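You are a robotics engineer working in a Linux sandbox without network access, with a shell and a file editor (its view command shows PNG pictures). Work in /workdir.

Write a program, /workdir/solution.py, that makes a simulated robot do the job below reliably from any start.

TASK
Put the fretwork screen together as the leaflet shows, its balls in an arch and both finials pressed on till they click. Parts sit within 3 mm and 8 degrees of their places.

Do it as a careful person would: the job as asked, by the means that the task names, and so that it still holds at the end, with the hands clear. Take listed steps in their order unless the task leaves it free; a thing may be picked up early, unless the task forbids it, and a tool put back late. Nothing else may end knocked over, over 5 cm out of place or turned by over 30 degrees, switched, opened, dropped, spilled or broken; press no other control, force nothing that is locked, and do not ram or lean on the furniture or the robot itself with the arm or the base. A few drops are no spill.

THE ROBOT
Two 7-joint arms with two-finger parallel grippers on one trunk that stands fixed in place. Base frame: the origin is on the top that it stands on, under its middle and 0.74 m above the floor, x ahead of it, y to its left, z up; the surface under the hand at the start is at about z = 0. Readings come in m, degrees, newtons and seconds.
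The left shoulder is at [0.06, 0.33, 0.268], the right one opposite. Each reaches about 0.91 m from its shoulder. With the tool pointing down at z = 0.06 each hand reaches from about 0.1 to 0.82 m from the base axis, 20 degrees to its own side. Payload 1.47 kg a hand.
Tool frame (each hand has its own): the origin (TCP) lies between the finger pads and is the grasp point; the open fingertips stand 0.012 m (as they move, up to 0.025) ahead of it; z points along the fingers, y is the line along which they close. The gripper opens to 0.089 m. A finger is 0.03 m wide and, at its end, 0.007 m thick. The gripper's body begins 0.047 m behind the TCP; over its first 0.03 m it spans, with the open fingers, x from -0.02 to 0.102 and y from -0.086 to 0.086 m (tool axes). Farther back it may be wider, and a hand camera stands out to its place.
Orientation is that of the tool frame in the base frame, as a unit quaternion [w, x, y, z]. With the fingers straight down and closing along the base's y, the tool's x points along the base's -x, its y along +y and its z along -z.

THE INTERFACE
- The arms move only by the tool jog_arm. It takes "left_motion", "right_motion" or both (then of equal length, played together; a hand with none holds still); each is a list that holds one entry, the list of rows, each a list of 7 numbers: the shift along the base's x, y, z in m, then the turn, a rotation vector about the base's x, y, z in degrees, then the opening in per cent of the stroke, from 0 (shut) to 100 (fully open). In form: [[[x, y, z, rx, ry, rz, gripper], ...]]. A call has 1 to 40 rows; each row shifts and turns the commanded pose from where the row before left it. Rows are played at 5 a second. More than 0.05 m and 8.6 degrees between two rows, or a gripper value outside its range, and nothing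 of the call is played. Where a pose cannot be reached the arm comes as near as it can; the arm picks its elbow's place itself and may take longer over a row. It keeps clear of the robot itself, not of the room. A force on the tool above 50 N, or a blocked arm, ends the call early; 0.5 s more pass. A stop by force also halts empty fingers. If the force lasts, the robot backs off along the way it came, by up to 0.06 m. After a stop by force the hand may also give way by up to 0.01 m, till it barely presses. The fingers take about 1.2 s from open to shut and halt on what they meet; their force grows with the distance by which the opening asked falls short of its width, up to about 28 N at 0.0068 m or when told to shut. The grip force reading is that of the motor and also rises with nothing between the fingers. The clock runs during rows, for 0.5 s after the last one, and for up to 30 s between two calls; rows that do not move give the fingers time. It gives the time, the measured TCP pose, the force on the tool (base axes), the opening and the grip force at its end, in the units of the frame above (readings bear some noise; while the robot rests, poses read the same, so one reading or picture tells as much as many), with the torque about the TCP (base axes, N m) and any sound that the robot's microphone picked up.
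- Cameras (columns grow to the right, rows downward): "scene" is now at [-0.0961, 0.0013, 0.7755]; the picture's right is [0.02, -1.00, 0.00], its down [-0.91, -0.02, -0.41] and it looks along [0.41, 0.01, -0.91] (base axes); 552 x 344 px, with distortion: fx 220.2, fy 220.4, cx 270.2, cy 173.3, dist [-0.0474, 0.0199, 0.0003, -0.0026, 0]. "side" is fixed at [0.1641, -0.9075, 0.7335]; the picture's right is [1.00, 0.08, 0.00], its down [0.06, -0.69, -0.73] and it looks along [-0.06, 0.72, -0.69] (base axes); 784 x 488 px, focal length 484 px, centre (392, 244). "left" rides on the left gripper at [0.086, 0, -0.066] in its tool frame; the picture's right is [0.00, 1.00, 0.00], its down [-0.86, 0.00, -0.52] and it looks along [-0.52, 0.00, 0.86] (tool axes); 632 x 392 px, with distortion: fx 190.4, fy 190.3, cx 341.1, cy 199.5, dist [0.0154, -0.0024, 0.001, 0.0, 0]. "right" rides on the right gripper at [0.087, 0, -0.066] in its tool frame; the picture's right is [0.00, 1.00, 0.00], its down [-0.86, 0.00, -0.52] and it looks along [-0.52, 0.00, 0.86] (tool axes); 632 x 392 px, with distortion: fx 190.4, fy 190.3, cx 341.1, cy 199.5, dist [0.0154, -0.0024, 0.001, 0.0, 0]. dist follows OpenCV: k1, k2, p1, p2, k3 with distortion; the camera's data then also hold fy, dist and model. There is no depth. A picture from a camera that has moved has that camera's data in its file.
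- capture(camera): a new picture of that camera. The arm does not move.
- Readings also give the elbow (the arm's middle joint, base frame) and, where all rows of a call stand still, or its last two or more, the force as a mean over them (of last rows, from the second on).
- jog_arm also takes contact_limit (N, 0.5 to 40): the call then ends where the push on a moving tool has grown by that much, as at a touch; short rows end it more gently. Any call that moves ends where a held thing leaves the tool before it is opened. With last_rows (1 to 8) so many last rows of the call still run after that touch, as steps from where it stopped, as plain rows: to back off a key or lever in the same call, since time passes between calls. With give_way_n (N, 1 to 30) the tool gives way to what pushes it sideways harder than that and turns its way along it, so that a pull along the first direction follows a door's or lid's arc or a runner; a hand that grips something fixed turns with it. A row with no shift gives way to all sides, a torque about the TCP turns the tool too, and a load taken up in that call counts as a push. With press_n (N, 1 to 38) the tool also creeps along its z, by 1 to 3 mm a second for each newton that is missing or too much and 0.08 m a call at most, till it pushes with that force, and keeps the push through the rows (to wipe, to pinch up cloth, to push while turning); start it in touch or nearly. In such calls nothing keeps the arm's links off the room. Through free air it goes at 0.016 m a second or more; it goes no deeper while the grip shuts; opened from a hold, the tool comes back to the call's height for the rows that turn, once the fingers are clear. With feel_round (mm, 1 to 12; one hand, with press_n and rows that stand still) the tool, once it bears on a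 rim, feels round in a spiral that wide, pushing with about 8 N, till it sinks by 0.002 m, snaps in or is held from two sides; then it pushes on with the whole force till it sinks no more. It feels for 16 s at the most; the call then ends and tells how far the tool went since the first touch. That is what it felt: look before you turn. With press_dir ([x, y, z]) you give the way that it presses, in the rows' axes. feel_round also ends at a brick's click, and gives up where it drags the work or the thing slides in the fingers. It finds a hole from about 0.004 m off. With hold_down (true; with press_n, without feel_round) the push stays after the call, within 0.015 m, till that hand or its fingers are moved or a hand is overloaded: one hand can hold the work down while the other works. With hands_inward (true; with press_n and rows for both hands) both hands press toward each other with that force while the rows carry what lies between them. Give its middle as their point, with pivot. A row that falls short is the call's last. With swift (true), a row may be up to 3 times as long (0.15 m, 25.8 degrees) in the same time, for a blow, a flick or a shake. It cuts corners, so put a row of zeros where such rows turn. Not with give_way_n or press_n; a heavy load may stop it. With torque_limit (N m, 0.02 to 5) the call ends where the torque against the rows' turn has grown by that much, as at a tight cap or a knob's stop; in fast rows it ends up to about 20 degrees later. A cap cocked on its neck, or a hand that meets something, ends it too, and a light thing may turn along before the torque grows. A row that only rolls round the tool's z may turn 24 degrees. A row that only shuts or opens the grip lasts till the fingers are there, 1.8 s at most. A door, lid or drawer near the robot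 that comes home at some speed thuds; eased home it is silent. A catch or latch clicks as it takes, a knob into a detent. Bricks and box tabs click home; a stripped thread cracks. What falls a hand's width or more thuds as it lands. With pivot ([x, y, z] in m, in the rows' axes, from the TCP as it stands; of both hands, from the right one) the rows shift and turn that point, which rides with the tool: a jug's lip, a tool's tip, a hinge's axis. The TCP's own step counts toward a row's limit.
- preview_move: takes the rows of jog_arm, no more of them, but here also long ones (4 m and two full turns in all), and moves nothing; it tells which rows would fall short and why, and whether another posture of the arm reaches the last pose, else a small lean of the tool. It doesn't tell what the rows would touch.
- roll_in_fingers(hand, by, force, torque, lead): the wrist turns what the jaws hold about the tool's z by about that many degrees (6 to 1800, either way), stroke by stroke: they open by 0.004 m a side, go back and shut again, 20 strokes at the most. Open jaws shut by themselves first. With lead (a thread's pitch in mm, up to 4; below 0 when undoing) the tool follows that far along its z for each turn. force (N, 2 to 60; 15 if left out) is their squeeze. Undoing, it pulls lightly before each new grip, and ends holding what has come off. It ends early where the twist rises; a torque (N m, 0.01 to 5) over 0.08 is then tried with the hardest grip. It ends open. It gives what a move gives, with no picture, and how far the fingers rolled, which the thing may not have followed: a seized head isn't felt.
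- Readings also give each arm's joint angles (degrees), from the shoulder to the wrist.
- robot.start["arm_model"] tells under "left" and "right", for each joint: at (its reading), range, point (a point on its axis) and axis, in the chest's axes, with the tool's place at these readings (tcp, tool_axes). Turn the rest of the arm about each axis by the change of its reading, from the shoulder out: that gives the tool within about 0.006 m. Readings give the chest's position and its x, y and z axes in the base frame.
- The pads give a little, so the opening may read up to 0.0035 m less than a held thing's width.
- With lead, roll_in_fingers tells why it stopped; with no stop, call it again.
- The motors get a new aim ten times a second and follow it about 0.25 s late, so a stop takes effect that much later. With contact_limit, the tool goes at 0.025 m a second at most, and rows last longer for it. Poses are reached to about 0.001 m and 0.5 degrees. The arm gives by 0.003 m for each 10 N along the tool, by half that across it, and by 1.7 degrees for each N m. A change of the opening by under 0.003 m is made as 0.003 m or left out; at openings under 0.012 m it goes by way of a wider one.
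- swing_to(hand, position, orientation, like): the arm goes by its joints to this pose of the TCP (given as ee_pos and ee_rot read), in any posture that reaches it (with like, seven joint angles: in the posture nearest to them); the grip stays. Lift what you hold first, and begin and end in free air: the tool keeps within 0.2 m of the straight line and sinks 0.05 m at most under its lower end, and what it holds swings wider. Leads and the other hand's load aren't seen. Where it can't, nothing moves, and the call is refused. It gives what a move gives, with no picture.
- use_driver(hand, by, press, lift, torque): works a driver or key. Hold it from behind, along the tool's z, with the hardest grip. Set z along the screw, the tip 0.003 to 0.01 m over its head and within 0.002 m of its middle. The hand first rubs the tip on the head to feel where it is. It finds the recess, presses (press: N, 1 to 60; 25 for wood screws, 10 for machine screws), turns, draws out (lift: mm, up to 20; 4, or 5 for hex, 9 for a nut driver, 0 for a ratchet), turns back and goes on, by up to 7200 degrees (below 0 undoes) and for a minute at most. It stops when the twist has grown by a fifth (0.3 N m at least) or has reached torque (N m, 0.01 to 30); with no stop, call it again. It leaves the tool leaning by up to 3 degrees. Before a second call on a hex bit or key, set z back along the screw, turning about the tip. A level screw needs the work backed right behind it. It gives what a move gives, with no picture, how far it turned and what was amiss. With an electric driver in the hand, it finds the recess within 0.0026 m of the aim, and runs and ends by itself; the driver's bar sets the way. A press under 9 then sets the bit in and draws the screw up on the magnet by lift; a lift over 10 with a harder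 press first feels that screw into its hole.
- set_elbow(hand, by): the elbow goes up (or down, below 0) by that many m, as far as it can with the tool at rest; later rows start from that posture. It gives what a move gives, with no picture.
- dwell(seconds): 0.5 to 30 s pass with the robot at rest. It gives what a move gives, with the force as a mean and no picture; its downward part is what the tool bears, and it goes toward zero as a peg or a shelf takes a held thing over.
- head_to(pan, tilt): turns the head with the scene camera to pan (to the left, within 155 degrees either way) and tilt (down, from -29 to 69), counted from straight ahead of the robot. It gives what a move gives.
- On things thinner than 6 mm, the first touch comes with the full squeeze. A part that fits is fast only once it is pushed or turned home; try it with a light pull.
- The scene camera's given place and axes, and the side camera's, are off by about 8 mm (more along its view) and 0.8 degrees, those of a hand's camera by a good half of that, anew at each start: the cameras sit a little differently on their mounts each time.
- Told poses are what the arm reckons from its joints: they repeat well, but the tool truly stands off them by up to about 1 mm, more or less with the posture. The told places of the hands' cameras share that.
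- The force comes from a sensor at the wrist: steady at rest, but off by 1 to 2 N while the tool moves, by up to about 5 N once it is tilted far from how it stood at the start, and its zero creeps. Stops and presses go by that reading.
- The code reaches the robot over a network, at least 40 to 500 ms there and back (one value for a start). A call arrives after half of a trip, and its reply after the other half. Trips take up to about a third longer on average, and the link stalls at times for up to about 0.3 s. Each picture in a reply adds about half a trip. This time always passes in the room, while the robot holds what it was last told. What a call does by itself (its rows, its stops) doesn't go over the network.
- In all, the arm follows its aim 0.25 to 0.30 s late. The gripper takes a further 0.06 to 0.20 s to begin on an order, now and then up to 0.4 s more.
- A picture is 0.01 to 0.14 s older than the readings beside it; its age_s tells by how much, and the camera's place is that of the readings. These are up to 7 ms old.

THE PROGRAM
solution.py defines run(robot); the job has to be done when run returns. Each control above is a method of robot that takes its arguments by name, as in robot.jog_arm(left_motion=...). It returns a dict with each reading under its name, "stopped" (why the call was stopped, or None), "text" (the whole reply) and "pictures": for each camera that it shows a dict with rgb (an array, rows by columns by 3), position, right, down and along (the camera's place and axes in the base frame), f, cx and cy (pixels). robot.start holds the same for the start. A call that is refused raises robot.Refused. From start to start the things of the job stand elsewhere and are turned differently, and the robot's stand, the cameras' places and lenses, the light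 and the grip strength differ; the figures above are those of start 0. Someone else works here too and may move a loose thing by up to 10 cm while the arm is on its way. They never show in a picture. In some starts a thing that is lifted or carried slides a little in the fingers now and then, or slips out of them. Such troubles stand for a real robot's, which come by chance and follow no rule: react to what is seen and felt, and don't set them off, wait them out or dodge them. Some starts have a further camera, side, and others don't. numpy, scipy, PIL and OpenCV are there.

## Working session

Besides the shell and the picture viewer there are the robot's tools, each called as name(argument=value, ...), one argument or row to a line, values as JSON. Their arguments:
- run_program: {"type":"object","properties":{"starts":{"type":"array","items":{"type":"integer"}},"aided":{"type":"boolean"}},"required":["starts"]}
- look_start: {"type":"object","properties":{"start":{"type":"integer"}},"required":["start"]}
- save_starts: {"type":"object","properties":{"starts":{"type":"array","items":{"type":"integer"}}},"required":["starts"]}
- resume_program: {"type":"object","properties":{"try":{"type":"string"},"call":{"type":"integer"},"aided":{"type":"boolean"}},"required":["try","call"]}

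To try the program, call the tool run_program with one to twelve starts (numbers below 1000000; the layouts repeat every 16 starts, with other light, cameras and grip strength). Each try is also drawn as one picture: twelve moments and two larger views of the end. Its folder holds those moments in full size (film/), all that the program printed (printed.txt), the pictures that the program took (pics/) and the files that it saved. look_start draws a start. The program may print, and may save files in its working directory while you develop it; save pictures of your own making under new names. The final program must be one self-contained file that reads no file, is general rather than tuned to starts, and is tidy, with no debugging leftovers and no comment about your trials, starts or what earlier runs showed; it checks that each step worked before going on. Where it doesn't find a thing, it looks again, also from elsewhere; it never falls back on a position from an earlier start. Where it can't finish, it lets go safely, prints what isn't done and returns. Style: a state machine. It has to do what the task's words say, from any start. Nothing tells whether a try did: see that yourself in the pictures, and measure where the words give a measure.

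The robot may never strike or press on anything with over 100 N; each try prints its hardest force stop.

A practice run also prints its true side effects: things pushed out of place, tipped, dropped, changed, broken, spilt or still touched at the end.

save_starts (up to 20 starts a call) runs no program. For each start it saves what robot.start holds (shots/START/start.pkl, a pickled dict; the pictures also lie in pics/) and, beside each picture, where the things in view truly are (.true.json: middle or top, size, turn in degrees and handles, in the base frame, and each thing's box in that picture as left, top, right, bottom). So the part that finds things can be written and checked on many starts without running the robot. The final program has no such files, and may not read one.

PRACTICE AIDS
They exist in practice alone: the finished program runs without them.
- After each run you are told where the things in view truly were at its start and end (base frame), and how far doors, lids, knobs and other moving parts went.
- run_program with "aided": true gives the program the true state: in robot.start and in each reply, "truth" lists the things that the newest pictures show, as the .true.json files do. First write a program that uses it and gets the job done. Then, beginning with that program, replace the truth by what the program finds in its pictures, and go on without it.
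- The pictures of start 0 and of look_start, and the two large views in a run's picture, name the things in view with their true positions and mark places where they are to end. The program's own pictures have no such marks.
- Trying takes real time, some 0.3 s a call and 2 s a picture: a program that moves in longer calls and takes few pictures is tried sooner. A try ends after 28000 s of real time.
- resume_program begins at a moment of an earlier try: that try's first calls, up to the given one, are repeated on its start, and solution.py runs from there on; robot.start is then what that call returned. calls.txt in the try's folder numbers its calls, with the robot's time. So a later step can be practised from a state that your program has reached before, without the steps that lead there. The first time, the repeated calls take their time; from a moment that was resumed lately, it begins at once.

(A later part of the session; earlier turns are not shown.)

```bash
cd /workdir; cat src/70_handling.py
```

```text
# ----------------------------------------------------------------------------- taking and setting down

# width: between the pads; height: of the pinch over the part's foot; insets: of the pinch from the
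# fingertips, the best first; spin: the turns about its axis after which the part looks the same;
# side: how far from the middle of the pads towards their corner; roll: how far off square to the axis
Pinch = collections.namedtuple('Pinch', 'width height insets spin side roll', defaults=[0, 0])
PINCHES = {**dict.fromkeys(SHOULDERS, Pinch(0.012, 0.128, (0.017, 0.011, 0.005), 15)),
           'post': Pinch(0.028, 0.13, (0.018, 0.011), 90),
           'ball': Pinch(0.035, 0.016, (0.01, 0.006), 15),
           'finial': Pinch(0.026, 0.018, (0.009, 0.006), 15),
           'top rail': Pinch(0.036, 0.009, (0.006, 0.0035), 180)}

# line: the tool's poses before, at and after the act; hold: the part's pose in the tool frame
Way = collections.namedtuple('Way', 'cost line hold pinch opening')

# ways: to take a part; bend: of the wrist till the part is let go
Plan = collections.namedtuple('Plan', 'ways bend')

# poses: of the part, all as good; entry: as for a seat; leeway: how far above the pose it may be let go;
# snug: whether it has to be worked in
Goal = collections.namedtuple('Goal', 'poses entry leeway snug')

STANDOFF = 0.06
TIGHT = 0.0015          # the least clearance of the fingers
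LET_GO = 0.014          # how far the fingers open to let go
TOUCH = 5.0             # the force that counts as a touch
NUDGE = 14.0            # the force that leads a part along a chamfer
FIRM = 45.0             # the hardest push on a finial


def backed(T, length):
    return T @ pose(-Z * length)


def crowding(gaps):
    return 8000 * np.maximum(0.012 - gaps, 0)


def line_gaps(space, lines):
    lines = np.asarray(lines)
    return space.tool_gaps(lines.reshape(-1, 4, 4)).reshape(lines.shape[:2]).min(1)


def rare_pinches(kind):
    """Pinches for a part that leaves no room for the usual one."""
    usual = PINCHES[kind]
    if kind in SHOULDERS:
        shoulder = SHOULDERS[kind] / 1000
        return ([Pinch(0.012, height, (0.003,) if side else (0.006, 0.004, 0.0025), 15, side)
                 for height in np.arange(0.146, shoulder + 0.016, -0.018) for side in (0, -0.01, 0.01)]
                + [Pinch(0.019, height, (0.007, 0.004), 15) for height in np.arange(0.033, shoulder, 0.02)])
    if kind == 'post':
        return [Pinch(0.028, height, (0.011, 0.006), 90, side) for height in (0.13, 0.1, 0.07, 0.04) for side in (0, -0.008, 0.008)]
    if kind == 'ball':
        return [usual._replace(roll=roll) for roll in (0, -20, 20, -40, 40, 90)]
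    if kind == 'finial':
        return [pinch._replace(side=side) for side in (0, -0.008, 0.008)
                for pinch in [usual] + [Pinch(0.04, 0.02, (0.008, 0.006), 180, 0, roll) for roll in (-90, 90)]]
    return [usual, Pinch(0.036, 0.0155, (0.005, 0.002), 180)]


@functools.cache
def holds(pinch):
    """All ways to make a pinch: the tool's poses in the part's frame."""
    return np.array([pose(Z * pinch.height, turn(Z * spin) @ turn(X * pinch.roll) @ tool_axes(0, lean))
                     @ pose((pinch.side, 0, inset - finger_reach(pinch.width)))
                     for lean in range(-150, 151, 15) for spin in np.arange(0, 360, pinch.spin) for inset in pinch.insets])


def frames(part):
    """The poses that stand for the part as it lies; a ball's bore has two ends."""
    if PINCHES[part.kind].spin > 15:
        return [part.T]
    axes = [part.T[:3, 2]] + [-part.T[:3, 2]] * (part.kind == 'ball')
    return [part.shape.centred(part.middle, axis, X if abs(axis[2]) > 0.97 else Z) for axis in axes]


def awkwardness(hand, part, T, hold):
    """What speaks against a grip, given as the tool's pose and the part's in the tool frame.

    A small part is best seen along its bore, and a long one best held from its top with its foot in sight."""
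    eye, cost = hand.mount[:3, 3], 1.5 * angle(T[:3, 2], -Z) + hand.grudge(T)
    if part.kind in SMALL_PARTS:
        return cost + 150 * np.linalg.norm(np.cross(unit(apply(hold, part.shape.middle) - eye), hold[:3, 2]))
    return cost + angle(hold[:3, 2], -Z) + 5 * max(angle(hold[:3, 3] - eye, hand.mount[:3, 2]) - 35, 0) * (part.kind in UPRIGHTS)


def ways_to_take(hand, part, pinch, spares, extra=()):
    """The grips with a pinch that the gripper has room for, with its fingers wider by one of the spares."""
    tools = holds(pinch)
    grips = np.concatenate([frame @ tools for frame in frames(part)])
    chosen = np.flatnonzero(grips[:, 2, 2] < -0.45)
    if len(chosen):
        chosen = chosen[hand.work_space(pinch.width + spares[-1], [part] * bool(pinch.roll), extra).tool_gaps(grips[chosen]) > TIGHT]
    if not len(chosen):
        return []
    lift = TENON + 0.016 if part.kind in UPRIGHTS else 0.03
    lines_in = [[backed(T, back) for back in np.linspace(0, STANDOFF, 5)] for T in grips[chosen]]
    lifts = line_gaps(hand.work_space(pinch.width, [part], extra), [[shifted(T, Z * up) for up in (lift / 2, lift)] for T in grips[chosen]])
    ways, done = [], np.zeros(len(chosen), bool)
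    for squeeze, spare in enumerate(spares):
        roomy = hand.work_space(pinch.width + spare, [part] + hand.bench.of_kind('board'), extra)
        roomy.solids = roomy.solids[1:]
        costs = 50 * squeeze + crowding(line_gaps(roomy, lines_in))
        fits = ~done & (np.minimum(lifts, line_gaps(hand.work_space(pinch.width + spare, (), extra), lines_in)) > TIGHT)
        done |= fits & (costs < 50)
        for i in np.flatnonzero(fits):
            T, hold, rank = lines_in[i][0], inverse(tools[chosen[i] % len(tools)]), chosen[i] % len(pinch.insets)
            cost = costs[i] + awkwardness(hand, part, T, hold) + 40 * rank + 15000 * abs(pinch.side)
            ways.append(Way(cost, [lines_in[i][-1], T, shifted(T, Z * lift)], hold, pinch, pinch.width + spare))
    return ways


def clutter(hand, part, T, hold):
    """The share of a held part that its camera sees against things of the same colour."""
    eye = (T @ hand.mount)[:3, 3]
    points = apply(T @ hold, np.outer(np.linspace(0, 1, 8), part.shape.high * Z))
    alike = [solid for thing in hand.bench.things if thing.shape.colour == part.shape.colour and thing is not part
             for solid in thing.shape.solids(thing.T, 0.004)]
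    return hidden(eye, points + 0.25 * unit(points - eye), alike).mean()


def ways_to_set(hand, part, hold, pinch, goal):
    """The ways to bring a held part down to a goal and to leave it there."""
    spaces = [hand.work_space(gap, [part]) for gap in (pinch.width, pinch.width + LET_GO)]
    hover = 0.06 if part.kind in UPRIGHTS else 0.02
    heights, ways = np.arange(0, goal.entry + hover + 0.004, 0.004), []
    for T in goal.poses:
        tools = [shifted(T @ inverse(hold), Z * height) for height in heights]
        gaps = np.min([space.tool_gaps(tools) for space in spaces], 0)
        lowest = max(np.flatnonzero(gaps < (0.004 if goal.entry else 0)), default=-1) + 1
        if lowest < len(heights) and heights[lowest] < goal.leeway - 0.004:
            away = [backed(tools[lowest], back) for back in np.linspace(0, STANDOFF, 5)]
            if spaces[1].tool_gaps(away).min() > 0:
                cost = 1500 * heights[lowest] + crowding(gaps[min(lowest + 2, len(gaps) - 1):].min()) + hand.grudge(tools[lowest])
                cost += 250 * clutter(hand, part, tools[-1], hold) if part.kind in UPRIGHTS else 0
                ways.append(Way(cost, [tools[-1], tools[lowest], away[-1]], hold, pinch, pinch.width + LET_GO))
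    return ways


def alike(a, b):
    return np.linalg.norm(turn_between(a.line[1], b.line[1])) < 20


def followable(hand, ways, space, count, surcharge=lambda way: 0):
    """Some good and unlike ways that the arm can follow, with the cost of its best and of what comes after."""
    tried, good, least = [], [], np.inf
    for way in sorted(ways, key=lambda way: way.cost):
        if len(tried) >= 40 or len(good) >= count or (len(good) >= count / 3 and way.cost > least):
            break
        if not any(alike(way, other) for other in tried) and np.isfinite(surcharge(way)):
            tried.append(way)
            for strain, _ in space.postures_for(way.line, REST * hand.arm.signs)[:1]:
                good.append(way._replace(cost=way.cost + surcharge(way)))
                least = min(least, good[-1].cost + 0.5 * strain)
    return good, least


def plan(hand, part, goal=None, extra=(), tight=False):
    """The grips on a part that the arm can make and with which it can then reach the goal, or None.

    Grips that have failed twice are left out.  tight: whether rare pinches and a narrow opening have to do."""
    pinches, spares = (rare_pinches(part.kind), (0.022, 0.011, 0.006)) if tight else ([PINCHES[part.kind]], (0.022, 0.011))
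    grips = [way for pinch in pinches if not (goal and (pinch.side or pinch.roll))
             for way in ways_to_take(hand, part, pinch, spares, extra) if hand.grudge(way.line[1]) < 2 * GRUDGE]
    for bend in (1, -1):
        space, onward = hand.work_space(pinches[0].width, [part], extra, bend), {}

        def cost_of_setting(way):
            style = tuple(way.hold[:3, 2:].round(3).flat)
            if goal and style not in onward:
                onward[style] = followable(hand, ways_to_set(hand, part, way.hold, way.pinch, goal), space, 3)[1]
            return onward.get(style, 0)
        ways = followable(hand, grips, space, 12, cost_of_setting)[0]
        if ways:
            return Plan(ways, bend)
    return None


def spun(T, now, kind):
    """Of the poses that are as good as T for a part, the one nearest to its pose now."""
    if PINCHES[kind].spin <= 15:
        return axis_pose(T[:3, 3], T[:3, 2], now[:3, 0])
    return min((T @ flat_pose(0, 0, 0, yaw) for yaw in range(0, 360, PINCHES[kind].spin)),
               key=lambda other: np.linalg.norm(turn_between(now, other)))


def sight(hand, part, views):
    """Measure a part anew just before it is gripped."""
    fit = hand.bench.fit(part, [view.rigid() for view in views], 4 if len(views) == 1 else 2)
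    print(f'   sight {part.kind} q{fit.quality:.2f} n{fit.seen} moved {1000 * (apply(fit.T, part.shape.middle) - part.middle).round(4)} turned {turn_between(part.T, fit.T).round(1)}')  # DEV
    hand.body.robot.note('fit', 'sight', part.kind, fit.T)  # DEV
    if fit.quality < 0.4:
        raise Setback(f'the {part.kind} is no longer where it was')
    if part.kind == 'top rail' and len(views) == 1:     # its holes look alike, so go by its ends too
        ends = plank_poses(views, 'red', part.shape.high, 1, hand.bench.screens([part]), part.middle, 0.11)[0][1]
        print('   ends', (ends - fit.T)[:2, 3].round(3))  # DEV
        if distance(ends, fit.T) > 0.03:
            raise Setback('the top rail is no longer where it was')
    middle = apply(fit.T, part.shape.middle)
    if part.kind == 'ball' and angle(true_bore(views, middle, fit.T[:3, 2]), fit.T[:3, 2]) > 1:
        raise Setback('the ball does not lie as it seemed to')
    part.T = fit.T
    if part.kind in SMALL_PARTS and part.tilt < 12:
        part.T = part.shape.centred(middle, Z * np.sign(part.T[2, 2]), part.T[:3, 0])


def has_hold(hand):
    return -0.0045 < hand.gap - hand.pinch.width < 0.003


def off_the_table(T, gap):
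    """A pose of the tool, raised as far as its fingertips need."""
    spheres = moved_spheres(T, gripper_spheres(gap))
    return shifted(T, Z * max(0.001 - (spheres[:, 2] - spheres[:, 3]).min(), 0))


def take(hand, part, ways, bend):
    """Grip a part and lift it."""
    hand.grip(ways[0].opening)
    way = ways[hand.go([(way.cost, way.line) for way in ways], hand.work_space(ways[0].opening, [part], bend=bend))]
    print(f'   take {part.kind} {hand.side} lean {angle(way.hold[:3, 2], -Z):.0f} pinch {way.pinch[:2]} at {apply(way.hold, Z * way.pinch.height).round(3)} cost {way.cost:.0f} opening {way.opening:.3f} z {way.line[1][:3, 2].round(2)} yaw {yaw_of(way.line[1]):.0f} q {hand.posture.round()}')  # DEV
    hand.attempt, hand.way_out, hand.pinch = way.line[1], (way.line[0], way.opening), way.pinch
    hand.grip(way.opening)
    part.T, views = way.line[1] @ way.hold, [hand.steady_look()]
    sight(hand, part, views)
    grip = off_the_table(part.T @ inverse(way.hold), way.pinch.width)
    hand.jog(backed(grip, STANDOFF - 0.008), grip, pace=0.005, settle=1, contact_limit=TOUCH)
    if distance(hand.T, grip) > 0.004:
        raise Setback(f'something is in the way of the {part.kind}')
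    sight(hand, part, views + [hand.look()])
    grip = off_the_table(part.T @ inverse(way.hold), way.pinch.width)
    hand.trim(grip, 0.0008)
    if distance(hand.T, grip) > 0.003:
        raise Setback(f'the hand does not get to the {part.kind}')
    hand.grip(0)
    if not has_hold(hand):
        raise Setback(f'the fingers closed to {hand.gap:.4f} m on the {part.kind}')
    hold, height = inverse(hand.T) @ part.T, way.pinch.height
    axis, point = unit(hold[:3, 2] * [1, bool(way.pinch.roll), 1]), apply(hold, Z * height) * [1, 0, 1]
    stop = hand.jog(shifted(hand.T, way.line[2][:3, 3] - way.line[1][:3, 3]), pace=0.005, settle=2, contact_limit=NUDGE)
    hand.way_out = (backed(hand.T, 0.03), way.opening)
    if stop or not has_hold(hand):
        raise Setback(f'the {part.kind} did not come up')
    hand.part, hand.hold, hand.way_out = part, axis_pose(point - axis * height, axis, hold[:3, 0] * [1, 0, 1]), None
    hand.bench.things.remove(part)


def measure_hold(hand, view):
    """See how the part sits in the fingers; that it has slid or tipped has to show plainly to be believed."""
    if not has_hold(hand):
        raise Setback(f'the {hand.part.kind} has left the fingers')
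    part, view = hand.part, view.rigid(view.tool)
    pivot = apply(hand.hold, Z * hand.pinch.height)
    spread = (1.0, 0.7, 1.0) + {'ball': (4, 4, 4), 'finial': (3, 5, 3)}.get(part.kind, (0.4, 1.2, 0.4))
    fit = Fit(part.shape, hand.hold, [view], spread, 0.004, pivot=pivot)
    first = fit.quality  # DEV
    if part.kind in SMALL_PARTS:
        least, changes = fit.quality + 0.1, [(length * way, 0) for length in (0.004, 0.009) for way in ring(8)[:, [0, 2, 1]]]
    else:
        least = fit.quality + (0.12 if fit.quality < 0.4 else 0.25)
        changes = itertools.product(np.outer((0, 4, 8, 12, -4, -9, -15), view.tool[2, :3]) * [-0.001, 0, -0.001], (0, -6, 6, -14, 14))
    for slide, tip in changes:
        T = pose(pivot + slide, turn(Y * tip)) @ shifted(hand.hold, -pivot)
        other = Fit(part.shape, T, [view], np.multiply(spread, (2, 1, 2, 1, 2, 1)), 0.004, pivot=pivot + slide)
        if other.quality > max(least, 0.35):
            fit, least = other, other.quality
    print(f'   hold {part.kind} q{first:.2f} {"SLID" * bool(first != fit.quality)} q{fit.quality:.2f} n{fit.seen} gap {hand.gap:.4f} moved {1000 * (apply(fit.T, Z * hand.pinch.height) - pivot).round(4)} turned {turn_between(hand.hold, fit.T).round(1)}')  # DEV
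    hand.body.robot.note('fit', 'hold', part.kind, view.tool @ fit.T, view.tool @ hand.hold)  # DEV
    if fit.quality > 0.35:
        hand.hold = fit.T


def line_up(hand, goal, locate):
    """Bring the held part over its goal; returns the tool's pose with the part there, and how far above it to let go."""
    part, space = hand.part, hand.work_space(hand.pinch.width)
    for _ in range(4):
        ways = followable(hand, ways_to_set(hand, part, hand.hold, hand.pinch, goal), space, 9)[0]
        way = ways[hand.go([(way.cost, way.line) for way in ways], space)]
        hand.attempt, target = way.line[1], way.line[1] @ way.hold
        drop = target[2, 3] - goal.poses[0][2, 3]
        print(f'   set {part.kind} cost {way.cost:.0f} drop {drop:.3f} tool z {way.line[1][:3, 2].round(2)} x {way.line[1][:3, 0].round(2)} q {hand.posture.round()}')  # DEV
        view = hand.steady_look()
        measure_hold(hand, view)
        if part.kind == 'ball' and locate:      # it may have rolled between the pads
            middle = apply(hand.hold, part.shape.middle)
            rolled = part.shape.centred(middle, true_bore([view.rigid(view.tool)], middle, hand.hold[:3, 2]), hand.hold[:3, 0])
            part.T, hand.hold = part.T @ inverse(hand.hold) @ rolled, rolled
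        target = spun(locate(view), target, part.kind) if locate else shifted(target, -Z * drop)
        tool = target @ inverse(hand.hold)
        if distance(shifted(tool, Z * drop), way.line[1]) < 0.008 and np.linalg.norm(turn_between(tool, way.line[1])) < 6:
            return tool, drop
    raise Setback(f'the {part.kind} does not stay put in the fingers')


def lower(hand, height, snug):
    """Lower the tool to a height or a touch; a snug part that stops early is eased round its hole and then pushed."""
    hand.jog(shifted(hand.T, Z * (height - hand.T[2, 3])), pace=0.002, contact_limit=TOUCH)
    print(f'   touch: short {hand.T[2, 3] - height:.4f} force {hand.reading("wrist_force")}')  # DEV
    if snug and hand.T[2, 3] > height + 0.009:
        spiral = np.r_[np.linspace(0, 0.003, 24), 0][:, None] * heading(45 * np.arange(25))
        hand.play(np.hstack([np.diff(spiral, axis=0), np.zeros((24, 3))]), press_n=6, press_dir=[0, 0, -1])
        print(f'   eased: short {hand.T[2, 3] - height:.4f} force {hand.reading("wrist_force")}')  # DEV
    if snug and height + 0.001 < hand.T[2, 3] < height + 0.019:
        hand.jog(shifted(hand.T, Z * (height - hand.T[2, 3])), pace=0.002, contact_limit=NUDGE - TOUCH)


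def set_down(hand, goal, locate=None):
    """Bring the held part to a goal and leave it there; locate gives the goal's pose from a close view.

    Where the part meets a rim it is lifted and measured again, and then also tried a little to each side."""
    part = hand.part
    for ahead, aside in np.array([(0, 0), (0, 0), (2.5, 0), (-2.5, 0), (0, 2.5), (0, -2.5)]) / 1000:
        tool, drop = line_up(hand, goal, locate)
        tool, hand.way_out = shifted(tool, ahead * np.cross(tool[:3, 1], Z) + aside * tool[:3, 1]), (hand.T, None)
        above = shifted(tool, Z * (goal.entry + 0.006))
        hand.move(shifted(above, Z * 0.008), above, pace=0.008, settle=1)
        hand.trim(above)
        lower(hand, tool[2, 3] + (drop if drop > 0.001 else -0.002), goal.snug)
        print(f'   lowered: short {hand.T[2, 3] - tool[2, 3] - drop:.4f} lateral {1000 * (hand.T - tool)[:2, 3].round(4)} force {hand.reading("wrist_force")}')  # DEV
        target = tool @ hand.hold
        measure_hold(hand, hand.steady_look())
        miss = (hand.T @ hand.hold - target)[:3, 3]
        print(f'   miss {1000 * miss.round(4)}')  # DEV
        if miss[2] < goal.leeway and (np.linalg.norm(miss[:2]) < 0.009 or not goal.entry):
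            break
        print('   RIM')  # DEV
        hand.draw_back()
    else:
        raise Setback(f'the {part.kind} does not go into its place')
    opening = hand.pinch.width + LET_GO
    hand.grip(opening)
    part.T, hand.part, hand.way_out = target, None, (backed(hand.T, STANDOFF), opening)
    hand.bench.things.append(part)
    hand.draw_back()


def ways_to_shove(hand, part):
    """Strokes of the shut fingers that push a part towards the open; each way's hold is where the part ends."""
    spheres, fingers, ways = moved_spheres(part.T, part.shape.spheres()), gripper_spheres(0), []
    spaces, bounds = (hand.work_space(0), hand.work_space(0, [part])), hand.bench.solids([part])[1:] + hand.bench.brinks()
    along = part.T[:3, 0 if part.kind == 'top rail' else 2]
    for yaw, length in itertools.product(np.degrees(np.arctan2(along[1], along[0])) + np.arange(0, 360, 30), (0.02, 0.04, 0.09)):
        way = heading(yaw)
        room = np.array([[clearance(sphere[None, None, :3] + step * way, sphere[3:], bounds)[0] for sphere in spheres]
                         for step in np.linspace(0, length, 5)])
        gain = room[-1].mean() - room[0].mean()
        if gain < 0.002 or room.min() < min(room[0].min(), 0) - 0.003:
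            continue
        tilts = [0 * X] + [tilt * heading(yaw + side) for tilt in (25, 45) for side in (0, 90, 180)]
        offsets = (0, -0.05, 0.05) if part.kind in UPRIGHTS and abs(along @ way) < 0.7 else (0,)
        for tilt, spin, height, offset in itertools.product(tilts, range(0, 360, 90), (-0.005, 0.0055), offsets):
            T = backed(pose(part.middle + offset * along, turn(tilt) @ tool_axes(yaw + spin)), finger_reach(0))
            tips = moved_spheres(T, fingers)
            rise = Z * (part.middle[2] + height - (tips[:, 2] - tips[:, 3]).min())
            apart, reach = tips[:, None, :3] + rise - spheres[:, :3], tips[:, 3:] + spheres[:, 3] + 0.003
            overlap = reach ** 2 - (np.cross(apart, way) ** 2).sum(-1)
            start = shifted(T, rise - way * (apart @ way + np.sqrt(np.abs(overlap)))[overlap > 0].max(initial=0))
            line = [backed(start, STANDOFF), start, shifted(start, way * length)]
            gap = min(space.tool_gaps(line_through(leg)).min() for space, leg in zip(spaces, (line[:2], line[1:])))
            if gap > TIGHT:
                cost = 8000 * (FAR - gain) + 600 * (length + abs(offset)) + np.linalg.norm(tilt) + 4000 * height + crowding(gap) / 2 + hand.grudge(start)
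                ways.append(Way(cost, line, shifted(part.T, way * length), None, 0))
    return ways


def shove(hand, part, ways):
    """Push a part along the table with the shut fingers."""
    hand.grip(0)
    way = ways[hand.go([(way.cost, way.line) for way in ways], hand.work_space(0))]
    print(f'   shove {part.kind} {hand.side} cost {way.cost:.0f} from {part.middle.round(3)} by {(way.hold - part.T)[:3, 3].round(3)} z {way.line[1][:3, 2].round(2)}')  # DEV
    hand.attempt, hand.way_out = way.line[1], (way.line[0], None)
    if hand.jog(way.line[1], pace=0.005, settle=1, contact_limit=TOUCH):
        raise Setback(f'something is in the way beside the {part.kind}')
    hand.jog(way.line[2], pace=0.003, settle=1, contact_limit=NUDGE)
    part.T, hand.way_out = way.hold, (backed(hand.T, STANDOFF), None)
    hand.draw_back()


def press_home(hand, finial):
    """Press a finial down with the tips of the shut fingers till it clicks."""
    hand.grip(0)
    reach, snaps = finger_reach(0), hand.body.snaps
    touches = [pose(apply(finial.T, finial.shape.high * Z) + Z * reach, tool_axes(yaw)) for yaw in range(0, 360, 30)]
    space = hand.work_space(0, [finial])
    lines = [[backed(T, 0.04), backed(T, -0.008)] for T in touches]
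    choices = [(crowding(gap) + hand.grudge(line[1]), line) for line, gap in zip(lines, line_gaps(space, lines)) if gap > TIGHT]
    above, hand.attempt = choices[hand.go(choices, space)][1]
    fit = Fit(finial.shape, finial.T, [hand.steady_look().rigid()], (1.5, 1.5, 2, 2, 2, 1), 0.004, pivot=finial.T[:3, 3])
    print(f'   press: q{fit.quality:.2f} moved {1000 * (fit.T - finial.T)[:3, 3].round(4)}')  # DEV
    hand.body.robot.note('fit', 'press', 'finial', fit.T)  # DEV
    touch = pose(apply(fit.T if fit.quality > 0.4 else finial.T, finial.shape.high * Z) + Z * reach, above[:3, :3])
    hand.way_out = (above, None)
    hand.move(backed(touch, 0.01), pace=0.008, settle=1)
    hand.trim(backed(touch, 0.01))
    hand.jog(backed(touch, -0.005), pace=0.0015, contact_limit=TOUCH)
    rest = hand.reading('wrist_force')[2]
    for _ in range(30):
        print(f'   pressing {hand.T[2, 3] - reach:.4f}', hand.reading('wrist_force'))  # DEV
        if (hand.body.snaps > snaps or hand.reading('wrist_force')[2] - rest > FIRM or hand.T[2, 3] < touch[2, 3] - 0.007
                or hand.play([-0.002 * np.r_[Z, 0, 0, 0]])):
            break
    hand.draw_back()
    if hand.body.snaps == snaps:
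        raise Setback('the finial has not clicked')
```

```bash
cd /workdir; cat src/80_job.py
```

```text
# ----------------------------------------------------------------------------- the job

class Job:
    """The state machine: each state is a method that returns the next one."""
    PATIENCE = 15       # setbacks and detours in a row that end the job
    SWEEPS = ((0.36, 40), (0.12, -40), (0.5, -70), (0.0, 70))

    def __init__(self, robot):
        self.bench = Bench()
        self.body = Body(robot, self.bench)
        self.hand = self.body.hands[0]
        self.part = self.plan = None    # the part in work and the plan to take it
        self.seat = None                # its seat; none if it is only to be moved aside
        self.spots = []                 # places to look at for missing parts
        self.searched = []              # and those that have been looked at
        self.sweeps = list(self.SWEEPS)
        self.setbacks = 0
        self.refusals = 0               # setbacks with the part that is now in the hand

    def run(self):
        state = self.orient
        while state:
            print(f'== {state.__name__} {self.seat and (self.seat.kind, float(self.seat.place[0, 3]))} clock {self.body.readings["clock"]} cpu {time.process_time():.0f} call {len(self.body.robot.log) - sum(entry[0] == "note" for entry in self.body.robot.log) - 1}')  # DEV
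            try:
                state = state()
            except (Setback, self.body.robot.Refused) as setback:
                print(f'Setback: {setback}')
                self.setbacks += 1
                state = self.recover
            if state and self.setbacks > self.PATIENCE:
                state = self.finish

    def use(self, hand):
        hand.other.rest()
        self.hand = hand
        return hand

    def hands_for(self, point):
        """Both hands, the one on the point's side first."""
        return sorted(self.body.hands, key=lambda hand: abs(hand.arm.shoulder[1] - point[1]))

    def looks(self, hand, viewpoints):
        """Pictures from those of some viewpoints that the hand gets to."""
        views = []
        self.use(hand).grip(STROKE)
        for viewpoint in viewpoints:
            try:
                views.append(hand.look_at(*viewpoint))
            except Setback as setback:
                print(f'A view is left out: {setback}')
        return views

    # --- getting to know the table

    def note_edges(self, views, margin):
        """Note the walls, with as much of a margin as leaves the arms where they are."""
        spheres = np.vstack([hand.spheres() for hand in self.body.hands])
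        self.bench.edges = [(edge, wall, min(margin, -(apply(inverse(edge), spheres[:, :3])[:, 0] + spheres[:, 3]).max() - 0.01))
                            for edge, wall in table_edges(views)]

    def orient(self):
        """Fold the arms out of the way and find the walls, the leaflet and the jig with the head."""
        body, bench = self.body, self.bench
        views = {camera: body.view(camera, body.robot.start['pictures'][camera]) for camera in ('scene', 'left', 'right')}
        views = [view for camera, view in views.items() if body.whites[camera][0][1] > 300]
        self.note_edges(views, 0.025)
        for hand in body.hands:
            hand.move(shifted(hand.T, Z * max(0.33 - hand.T[2, 3], 0.01)))
        for hand in sorted(body.hands, key=lambda hand: -hand.T[1, 3] * hand.arm.mirror):
            hand.rest()
        body.call('head_to', pan=0, tilt=66)
        overview = body.view('scene')
        self.note_edges(views + [overview], 0.025)
        bench.put('leaflet', leaflet_pose([overview]))
        strips = lattice((-0.1, 0.1, 0.01), (-0.03, 0.031, 0.06), 0.01)
        rails = [T for _, T in plank_poses([overview], 'red', SHAPES['top rail'].high, 2)]
        bench.put('bottom rail', max(rails, key=lambda T: colour_map([overview], 'pale', apply(T, strips)).mean()))
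        return self.survey

    def calibrate(self, hand):
        """Look at the bottom rail from four sides; that gives its pose and the true place of the hand's camera."""
        shape, side = SHAPES['bottom rail'], -hand.arm.mirror
        top = self.bench.rail.T[:3, 3] + shape.high * Z
        views = self.looks(hand, [(top + X * 0.03, 0.3, -90 * side, 10), (top, 0.31, 180, 25),
                                  (top, 0.31, 90 * side, 25), (top + X * 0.04, 0.3, 0, -10)])
        for guess in 0.008 * np.vstack([np.zeros(3), np.eye(3), -np.eye(3)]):
            correction = pose(guess)
            T = plank_poses(remounted(views, correction), 'red', shape.high, 1, near=top, radius=0.032)[0][1]
            for reach in (0.02, 0.01, 0.004):
                fit = Fit(shape, T, remounted(views, correction), (8, 8, 0.3, 0.1, 0.1, 3), reach, mount=(5, 5, 5, 0.6, 0.6, 0.6))
                T, correction = fit.T, correction @ fit.mount
            print(f'   calibrated {hand.side} q{fit.quality:.2f} {T[:3, 3].round(4)} {yaw_of(T):.2f}')  # DEV
            if len(views) > 2 and fit.quality > 0.7:
                break
        else:
            raise Setback('the bottom rail is not clearly seen')
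        hand.rail, hand.correction = T @ flat_pose(0, 0, 0, 180 * (T[1, 0] < 0)), correction
        self.body.robot.note('correction', hand.side, hand.correction)  # DEV
        self.bench.put('bottom rail', hand.rail)
        self.bench.put('jig', hand.rail)
        return remounted(views, correction)

    def sweep(self, hand, x, twist, inner):
        """Pictures of the table on one hand's side."""
        side = -hand.arm.mirror
        end = self.bench.edges[1 if side > 0 else 2][0][1, 3]
        stations = np.linspace(self.bench.rail.T[1, 3] + side * inner, end - side * 0.14, 3)
        return self.looks(hand, [(np.array([x, y, 0.02]), 0.34, side * yaw + twist, 8) for y, yaw in zip(stations, (130, 180, -150))])

    def survey(self):
        """Find everything on the table."""
        bench, views = self.bench, []
        for hand in self.body.hands[::-1]:
            views += self.calibrate(hand) + self.sweep(hand, 0.25, 0, 0.2)
        places = upright_places(views, bench.ground(), 7, bench.screens())
        if len(places):
            middle = np.median(places, 0) * [1, 1, 0] + 0.085 * Z
            views += self.looks(self.hands_for(middle)[0], [(middle, 0.29, yaw, 35) for yaw in (130, 175, -145)])
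        self.note_edges(views, 0)
        bench.put('leaflet', leaflet_pose(views, bench.of_kind('leaflet')[0].T[:2, 3], (0.045, 0.04), 0.003))
        self.spots = bench.review(views)
        bench.surveyed = True
        self.body.robot.note('surveyed')  # DEV
        return self.choose

    def search(self):
        """Look for missing parts: round the places where they may be, then all over the table."""
        bench = self.bench
        if self.spots:
            spot = self.spots.pop(0) * [1, 1, 0] + 0.03 * Z
            views = self.looks(self.hands_for(spot)[0], [(spot, 0.25, yaw, 35) for yaw in (70, 180, -70)])
            self.searched.append(spot)
            spots = bench.review(views, spot, 0.25)
            self.note_spots(spots if len(self.searched) < 6 else [])
        else:
            x, twist = self.sweeps.pop(0)
            hands = [self.hand, self.hand.other]
            self.note_spots(bench.review([view for hand in hands for view in self.sweep(hand, x, twist, 0.08)]))
        if not bench.wanted(*PART_KINDS):
            self.spots = []
        return self.choose

    def note_spots(self, spots):
        for spot in spots:
            if all(np.linalg.norm((spot - other)[:2]) > 0.03 for other in self.searched + self.spots):
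                self.spots.append(spot)

    def lose(self, part, spot):
        """Forget where a part is, and set about finding it."""
        if part in self.bench.things:
            self.bench.things.remove(part)
        if part.seat:
            part.seat.part = None
        self.part, self.spots, self.searched, self.sweeps = None, [spot], [], list(self.SWEEPS)

    # --- building

    def goal_at(self, hand, seat):
        poses = [hand.rail @ seat.place @ flat_pose(0, 0, 0, yaw) for yaw in range(0, 360, PINCHES[seat.kind].spin)]
        return Goal(poses, seat.entry, *((seat.entry - 0.028, False) if seat.kind == 'ball' else (0.009, True)))

    def assign(self, part, seat):
        """Find a hand that can take a part, and bring it to the seat if there is one."""
        for tight, hand in itertools.product((False, True), self.hands_for(part.middle)):
            self.plan = plan(hand, part, seat and self.goal_at(hand, seat), tight=tight)
            if self.plan:
                self.part, self.seat, self.refusals = part, seat, 0
                return self.use(hand)
        return None

    def stays_in_reach(self, part):
        """Whether a part can be left where it is till its turn comes."""
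        if self.bench.is_behind_screen(part) and self.setbacks < self.PATIENCE / 2:
            return False
        return any(plan(hand, part, extra=self.bench.finished_screen()) for hand in self.hands_for(part.middle))

    def choose(self):
        """Pick the next seat in the leaflet's order and a part for it.

        Parts that the growing screen would put out of reach are moved aside first."""
        bench, self.part = self.bench, None
        self.body.robot.note('bench', [(t.kind, t.T, t.seat and bench.seats.index(t.seat)) for t in bench.things], bench.edges)  # DEV
        if bench.wanted(*PART_KINDS) and (self.spots or self.sweeps):
            return self.search
        for part in bench.loose('top rail', *SMALL_PARTS):
            part.stays_in_reach = part.stays_in_reach or self.stays_in_reach(part)
        cramped = [part for part in bench.loose('top rail', *SMALL_PARTS) if not part.stays_in_reach]
        if cramped:
            return self.make_room(cramped)
        empty = [seat for seat in bench.seats if seat.part is None]
        empty = [seat for seat in empty if seat.step == empty[0].step]
        parts = sorted(bench.loose(*{seat.kind for seat in empty}),
                       key=lambda part: (part.tilt < 20, np.linalg.norm(part.middle - bench.rail.middle)))
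        if not parts:
            return self.finish
        for part in parts:
            seat = max((seat for seat in empty if seat.kind == part.kind),
                       key=lambda seat: (seat.place[2, 3], np.linalg.norm(apply(bench.rail.T, seat.place[:3, 3]) - part.middle)))
            if self.assign(part, seat):
                return self.fetch
        return self.make_room(parts)

    def make_room(self, parts):
        """Go on by moving one of some parts aside, or else what lies beside it."""
        if any(self.assign(part, None) for part in parts + self.bench.neighbours(parts[0])):
            return self.fetch
        self.part = parts[self.setbacks % len(parts)]
        return self.free

    def free(self):
        """Push a part that leaves no room for the fingers out into the open."""
        part = self.part
        for hand in self.hands_for(part.middle) * (not part.stands_in_hole):
            ways = followable(hand, ways_to_shove(hand, part), hand.work_space(0), 9)[0]
            if ways:
                shove(self.use(hand), part, ways)
                self.setbacks += 1
                self.lose(part, part.middle)
                return self.choose
        for hand in self.body.hands:
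            hand.failures = []
        raise Setback(f'there is no room to grip the {part.kind}')

    def fetch(self):
        take(self.hand, self.part, self.plan.ways, self.plan.bend)
        return self.place if self.seat else self.put_aside

    def locate(self, view):
        """The pose that the part is to have, as this close view shows its seat."""
        hand, seat, view = self.hand, self.seat, view.rigid()
        held = hand.part.shape.solids(view.tool @ hand.hold)
        rail = Fit(SHAPES['bottom rail'], hand.rail, [view], (1.5, 1.5, 0.7, 0.2, 0.2, 0.4), 0.004,
                   self.bench.screens([self.bench.rail]) + held)
        print(f'   rail q{rail.quality:.2f} n{rail.seen} moved {1000 * (rail.T - hand.rail)[:3, 3].round(4)} turned {turn_between(hand.rail, rail.T).round(2)}')  # DEV
        self.body.robot.note('fit', 'rail', 'bottom rail', rail.T)  # DEV
        return (rail.T if rail.quality > 0.4 else hand.rail) @ seat.place

    def place(self):
        snaps = self.body.snaps
        set_down(self.hand, self.goal_at(self.hand, self.seat), self.locate)
        self.seat.receive(self.part, self.body.snaps > snaps)
        return self.check

    def sits(self, seat, views):
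        """Whether the views show the seat's part within a few millimetres of its place."""
        part = seat.part
        part.T = spun(self.hand.rail @ seat.place, part.T, part.kind)
        fit = Fit(part.shape, part.T, [view.rigid() for view in views], (1.5, 1.5, 2, 1, 1, 1), 0.004, self.bench.screens([part]))
        print(f'   check {part.kind} q{fit.quality:.2f} n{fit.seen} off {1000 * (apply(fit.T, part.shape.middle) - part.middle).round(4)}')  # DEV
        self.body.robot.note('fit', 'check', part.kind, fit.T)  # DEV
        return fit.quality > 0.4 and np.linalg.norm(apply(fit.T, part.shape.middle) - part.middle) < 0.005

    def check(self):
        """See that the part sits in its seat; a doubtful picture is followed by others from both sides."""
        seat, hand = self.seat, self.hand
        sides = [(self.part.middle, 0.2, yaw, 50) for yaw in (180, 150, 0, -150)]
        if not self.sits(seat, [hand.look()]) and not any(self.sits(seat, self.looks(hand, [side])) for side in sides):
            self.lose(self.part, self.part.middle)
            raise Setback(f'the {seat.kind} is not in its seat')
        if not seat.home:
            return self.press
        self.setbacks = 0
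        return self.choose

    def press(self):
        press_home(self.hand, self.part)
        self.seat.home = True
        return self.check

    def put_aside(self):
        """Set the held part down in the open, or else where it came from, to be taken anew."""
        hand, part, self.seat = self.hand, self.part, None
        space = hand.work_space(hand.pinch.width)
        goal = Goal([part.T], TENON * part.stands_in_hole, 0.009, part.stands_in_hole)
        for T in () if part.stands_in_hole else self.bench.free_places(part):
            middle = apply(T, part.shape.middle) * [1, 1, 0]
            spins = range(0, 360, 180 if part.kind in (*UPRIGHTS, 'top rail') else 30)
            option = Goal([flat_pose(*middle, yaw) @ shifted(T, -middle) for yaw in spins], 0, 0.009, False)
            if followable(hand, ways_to_set(hand, part, hand.hold, hand.pinch, option), space, 3)[0] and self.stays_in_reach(Thing(part.kind, T)):
                goal = option
                break
        print('   aside', part.kind, part.T[:3, 3].round(3), '->', goal.poses[0][:3, 3].round(3))  # DEV
        set_down(hand, goal)
        self.setbacks += 1
        self.lose(part, part.middle)
        return self.choose

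    # --- trouble and the end

    def note_drop(self):
        """The part has left the fingers; from right over its seat it may have dropped in, which is then checked."""
        hand, part = self.hand, self.part
        hand.part, part.T = None, hand.T @ hand.hold
        hand.grip(hand.pinch.width + LET_GO)
        if self.seat and np.linalg.norm((hand.rail @ self.seat.place - part.T)[:2, 3]) < 0.015:
            part.T = spun(hand.rail @ self.seat.place, part.T, part.kind)
            self.bench.things.append(part)
            self.seat.receive(part)
        else:
            self.lose(part, part.middle)

    def recover(self):
        """Draw back from a setback and take up the job where that has left it."""
        hand, part = self.hand, self.part
        if hand.attempt is not None:
            hand.failures.append(hand.attempt)
            hand.attempt = None
        if hand.part:
            hand.play([np.zeros(6)] * 4)
            if not has_hold(hand):
                self.note_drop()
        elif part and not part.seat:
            self.lose(part, part.middle)
        if hand.way_out:
            hand.draw_back()
        elif self.setbacks > 1:
            hand.back_off()
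        if not self.bench.surveyed:
            return self.orient
        if hand.part:
            self.refusals += 1
            return self.place if self.seat and self.refusals < 3 else self.put_aside
        return self.check if self.part else self.choose

    def finish(self):
        """Let go safely, take the hands away and tell what is not done."""
        for hand in (self.hand, self.hand.other):
            try:
                hand.draw_back()
                if hand.part:
                    hand.jog(shifted(hand.T, -Z * hand.T[2, 3]), pace=0.005, contact_limit=3)
                    hand.way_out, hand.part = (backed(hand.T, STANDOFF), hand.gap + LET_GO), None
                    hand.draw_back()
                hand.rest()
            except (Setback, self.body.robot.Refused) as setback:
                print(f'Setback: {setback}')
        undone = [f'{seat.kind} {"pressed home" if seat.part else "set in"}' for seat in self.bench.seats if not (seat.part and seat.home)]
        print(f'Not done: {", ".join(undone)}.' if undone else 'The screen is together.')


def run(robot):
    Job(robot).run()
```

```bash
cd /workdir; cat src/50_hand.py
```

```text
# ----------------------------------------------------------------------------- the robot

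REST = np.array([-12, -47, 0, 55, 0, 50, 0])
LINE_OF_SIGHT = 11      # degrees from the fingers' direction to the middle of the picture's free part
GRUDGE = 120            # the cost of one failure


def rows_along(line):
    return [np.r_[b[:3, 3] - a[:3, 3], turn_between(a, b)] for a, b in zip(line, line[1:])]


def remounted(views, correction):
    """The views of a hand, given this correction to the told place of its camera."""
    for view in views:
        view.T = view.told @ correction
    return views


class Body:
    """The robot with its latest readings, its two hands and its head."""

    def __init__(self, robot, bench):
        self.robot, self.readings = robot, dict(robot.start)
        self.hands = [Hand(self, side, bench) for side in ('left', 'right')]
        self.whites = {}
        self.snaps = 0          # how many have been heard

    def call(self, control, **arguments):
        reply = getattr(self.robot, control)(**arguments)
        self.readings.update(reply)
        self.snaps += any(sound in str(reply.get('heard')) for sound in ('snap', 'click'))
        if reply.get('heard'):  # DEV
            print('   heard', reply['heard'])  # DEV
        return reply

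    def view(self, camera, picture=None, T=None):
        picture = picture or self.robot.capture(camera=camera)['pictures'][camera]
        view = View(picture, camera_pose(picture) if T is None else T, (8, 0.8) if T is None else (0.6, 0.1))
        view.hide(np.vstack([hand.spheres() for hand in self.hands]))
        known = self.whites.setdefault(camera, [])
        known.append(view.table_colour())
        view.balance(np.median([white for white, _ in sorted(known, key=lambda item: -item[1])[:len(known) // 2 + 1]], 0))
        return view


class Hand:
    """One arm with its gripper and camera."""

    def __init__(self, body, side, bench):
        self.body, self.side, self.bench = body, side, bench
        self.arm = Arm(side, body.readings)
        self.opening = STROKE
        self.part = None                # what it holds
        self.hold = np.eye(4)           # the pose of that part in the tool frame
        self.pinch = None               # where on the part the fingers are
        self.rail = None                # the bottom rail as this hand has measured it
        self.attempt = None             # the pose at which it is trying to work
        self.failures = []              # such poses at which it went wrong
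        self.way_out = None             # in a tight spot: the pose to draw back to, and the opening to let go with
        self.told_mount = inverse(self.T) @ camera_pose(body.readings['pictures'][side])
        self.correction = np.eye(4)     # from the camera's told place to its true one

    def reading(self, name):
        return np.array(self.body.readings[f'{self.side}_{name}'], float)

    @property
    def T(self):
        return pose(self.reading('ee_pos'), Rotation.from_quat(np.roll(self.reading('ee_rot'), -1)).as_matrix())

    @property
    def posture(self):
        return self.reading('joint angles')

    @property
    def gap(self):
        return float(self.reading('finger_gap'))

    @property
    def mount(self):
        return self.told_mount @ self.correction

    @property
    def load(self):
        return None if self.part is None else moved_spheres(self.hold, self.part.shape.spheres())

    @property
    def bend(self):
        """The side to which the wrist has to stay bent; an empty hand is free."""
        return 0 if self.part is None else np.sign(self.posture[5])

    @property
    def other(self):
        return next(hand for hand in self.body.hands if hand is not self)

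    def spheres(self):
        centres, radii = self.arm.spheres(self.posture, gripper_spheres(self.gap))
        return np.column_stack([centres[0], radii])

    def space(self):
        """Where the arm may go as it is, with what it holds."""
        tool = gripper_spheres(self.gap)
        tool = tool if self.part is None else np.vstack([tool, self.load])
        return Space(self.arm, tool, self.bench.solids(), self.other.spheres(), self.bend)

    def work_space(self, gap, without=(), extra=(), bend=0):
        """Where the bare arm may go with its fingers at a gap, once the other arm rests."""
        centres, radii = self.other.arm.spheres(REST * self.other.arm.signs, gripper_spheres(STROKE))
        return Space(self.arm, gripper_spheres(gap), self.bench.solids(without) + list(extra),
                     np.column_stack([centres[0], radii]), bend or self.bend)

    def grudge(self, T):
        """The cost of trying again much as before."""
        return GRUDGE * sum(distance(T, bad) < 0.03 and np.linalg.norm(turn_between(T, bad)) < 35 for bad in self.failures)

    # --- moving

    def motion(self, rows):
        """Rows of shifts and turns as the robot takes them, with the fingers left as they are."""
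        opening = float(np.clip(100 * self.opening / STROKE, 0, 100))
        return {f'{self.side}_motion': [[[*map(float, row), opening] for row in rows]]}

    def play(self, rows, **options):
        """Play rows of shifts and turns; returns why they were stopped, if they were."""
        for first in range(0, len(rows), 40):
            reply = self.body.call('jog_arm', **self.motion(rows[first:first + 40]), **options)
            if reply['stopped']:
                print('   stopped:', reply['stopped'], self.T[:3, 3].round(4), self.reading('wrist_force'))  # DEV
                return reply['stopped']
        return None

    def jog(self, *poses, pace=0.03, settle=0, **options):
        """Move along straight lines through the poses, by pace a row at the most and with a halt at each corner."""
        rows = []
        for leg in zip([self.T, *poses], poses):
            rows += [np.zeros(6)] * bool(rows) + rows_along(line_through(leg, pace, min(8.0, 280 * pace)))
        return self.play(rows + [np.zeros(6)] * settle, **options)

    def would_follow(self, poses):
        """Whether the controller, which keeps the robot clear of itself, would jog through the poses."""
        reply = self.body.robot.preview_move(**self.motion(rows_along(line_through([self.T, *poses], 0.1, 45))[:40]))
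        print('   preview:', reply['text'][:200]) if 'short' in reply['text'] or len(self.body.robot.log) < 60 else None  # DEV
        return f'{self.side} hand would fall short' not in reply

    def move(self, *poses, **options):
        """A jog through free air."""
        stop = self.jog(*poses, **options)
        if stop or distance(self.T, poses[-1]) > 0.008:
            raise Setback(f'the {self.side} hand did not get through: {stop or "it fell short"}')

    def trim(self, T, tolerance=0.0004):
        """Take out what a move has missed of a pose."""
        for _ in range(2):
            if distance(self.T, T) > tolerance or np.linalg.norm(turn_between(self.T, T)) > 600 * tolerance:
                self.jog(T, pace=0.01, settle=1)

    def grip(self, opening):
        if abs(opening - self.opening) > 0.001:
            self.opening = opening
            self.play([np.zeros(6)] * 2)

    def swing(self, posture, space):
        """Go to a posture by the joints, planning anew if the arm strays; False if there is no way."""
        for _ in range(3):
            for step in space.route(self.posture, posture) or ():
                T = self.arm.tool(step)
                try:
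                    reply = self.body.call('swing_to', hand=self.side, position=T[:3, 3].tolist(), like=step.tolist(),
                                           orientation=np.roll(Rotation.from_matrix(T[:3, :3]).as_quat(), 1).tolist())
                except self.body.robot.Refused:
                    print('   swing refused', step.round())  # DEV
                    return False
                if reply['stopped']:
                    raise Setback(f'the {self.side} arm was stopped: {reply["stopped"]}')
                if np.array_equal(step, posture):
                    return True
                if np.abs(self.posture - step).max() > 12:
                    break
            else:
                break
        return False

    def rest(self):
        posture = REST * self.arm.signs
        for _ in range(3):
            if np.abs(self.posture - posture).max() < 15 or self.swing(posture, self.space()):
                return
            self.back_off()
        raise Setback(f'no clear way for the {self.side} arm to its rest')

    def draw_back(self):
        """Leave a tight spot by the way out that was noted on the way in."""
        if self.way_out:
            (T, opening), self.way_out = self.way_out, None
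            if opening:
                self.grip(opening)
            if self.jog(T, pace=0.008, settle=1):
                raise Setback(f'the {self.side} hand was stopped as it drew back')

    def back_off(self, length=0.05):
        """Leave a tight spot by the straight way that is clearest."""
        space, back = self.space(), -self.T[:3, 2]
        ways = [back, Z, unit(back + Z), *unit(ring(6) + Z), *ring(6)]
        goals = [shifted(self.T, length * way) for way in ways]
        gaps = [space.tool_gaps(line_through([self.T, goal], 0.008)[1:]).mean() - 0.0005 * i
                + min(space.line_gap(self.posture, [self.T, goal], False), 0) for i, goal in enumerate(goals)]
        self.jog(goals[int(np.argmax(gaps))], pace=0.005, contact_limit=12)

    def jog_cost(self, poses, line, space, approach):
        """The cost for the arm of a jog through the poses and on along a line; infinite if
        the joints cannot do it, and None if something is in the way that a higher jog may miss."""
        travel = self.arm.follow(self.posture, line_through([self.T, *poses], 0.024, 12))[0]
        if not np.all(self.arm.slack(travel) > 3) or np.abs(np.diff(travel, axis=0)).max() > 25:
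            return np.inf
        gaps = space.gaps(travel, False)
        if gaps.min() <= min(0.004, gaps[0] - 0.001):
            return None
        onward = self.arm.follow(travel[-1], line_through(line))[0]
        if not np.all(self.arm.slack(onward) > 3) or approach.gaps(onward, False).min() <= 0:
            return np.inf
        return 0.6 * space.effort(travel[1:], travel[:-1]).sum() + approach.strain(onward, approach.gaps(onward, False)).max()

    def jog_way(self, line, space, approach):
        """The first clear jog to the start of a line that can then go on along it: (cost, poses) or None."""
        if np.linalg.norm(turn_between(self.T, line[0])) < 170:
            for poses in space.arches(self.T, line[0]):
                cost = self.jog_cost(poses, line, space, approach)
                if cost is not None:
                    return (cost, poses) if np.isfinite(cost) else None
        return None

    def jog_to(self, line, space, approach):
        """Jog to the start of a line, low down if there is a load; False if there is no way."""
        jog = self.jog_way(line, space, approach)
        if not jog:
            return False
        low = self.part and distance(self.T, line[0]) > 0.1 and space.low_way(self.T, line[0])
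        ways = [low] if low and (self.jog_cost(low, line, space, approach) or np.inf) < jog[0] + 150 else []
        for poses in ways + [jog[1]]:
            if self.would_follow(poses):
                self.move(*poses, pace=0.045 if self.part is None else 0.03, settle=1)
                return True
        return False

    def go(self, choices, approach=None, patience=6):
        """Go to the start of the best of some lines of poses, given as (cost, line); returns its index.

        approach is the space in which the line itself will be followed."""
        space, ways = self.space(), []
        approach = approach or space
        for tried, i in enumerate(np.argsort([cost for cost, _ in choices], kind='stable')[:60]):
            cost, line = choices[i]
            if len(ways) > 2 and (tried >= patience or cost + 40 > min(way[0] for way in ways)):
                break
            jog = self.jog_way(line, space, approach)
            if jog:
                ways.append((cost + jog[0], i, None))
            if not jog or jog[0] > 150:
                postures = approach.postures_for(line, self.posture) or approach.postures_for(line, REST * self.arm.signs)
                ways += [(cost + effort + (80 if self.part is None else 200), i, posture) for effort, posture in postures[:2]]
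        for _, i, posture in sorted(ways, key=lambda way: way[0])[:8]:
            line = choices[i][1]
            if self.jog_to(line, space, approach) if posture is None else space.gaps(posture)[0] > 0 and self.swing(posture, space):
                if len(line) == 1 or (approach.line_gap(self.posture, line, False) > -0.003 and self.would_follow(line[1:])):
                    return i
                self.failures.append(line[1])
        self.failures += [line[1] for _, line in choices if len(line) > 1]
        raise Setback(f'the {self.side} hand cannot get there')

    # --- looking

    def look(self):
        view = self.body.view(self.side, T=self.T @ self.mount)
        view.tool, view.told = self.T, self.T @ self.told_mount
        return view

    def steady_look(self):
        self.play([np.zeros(6)])
        return self.look()

    def viewpoint(self, target, reach, yaw, tilt):
        """The tool pose whose camera sees the target from a distance, tilted from straight down towards yaw."""
        R = tool_axes(yaw, tilt - LINE_OF_SIGHT)
        sight = np.sin(np.radians(tilt)) * heading(yaw) - np.cos(np.radians(tilt)) * Z
        return pose(target - reach * sight - R @ self.mount[:3, 3], R)

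    def look_at(self, target, reach, yaw, tilt):
        """Take a picture of a point from as near the wished viewpoint as the arm gets with a free line of sight."""
        space = self.space()
        options = [(abs(a) + 3 * abs(b) + 400 * (r - 1), self.viewpoint(target, reach * r, yaw + a, tilt + b))
                   for a in range(-180, 180, 20) for b in (0, -15, 15) for r in (1, 1.2, 1.45)]
        poses = np.array([T for _, T in options])
        eyes = (poses @ self.mount)[:, :3, 3]
        screens = [solid for solid in self.bench.screens() + COLUMNS if solid.distances(target) > 0.004]
        usable = (space.tool_gaps(poses) > 0.015) & ~hidden(target, eyes, screens)
        self.go([(3 * cost, [T]) for (cost, T), good in zip(options, usable) if good], patience=3)
        return self.steady_look()
```

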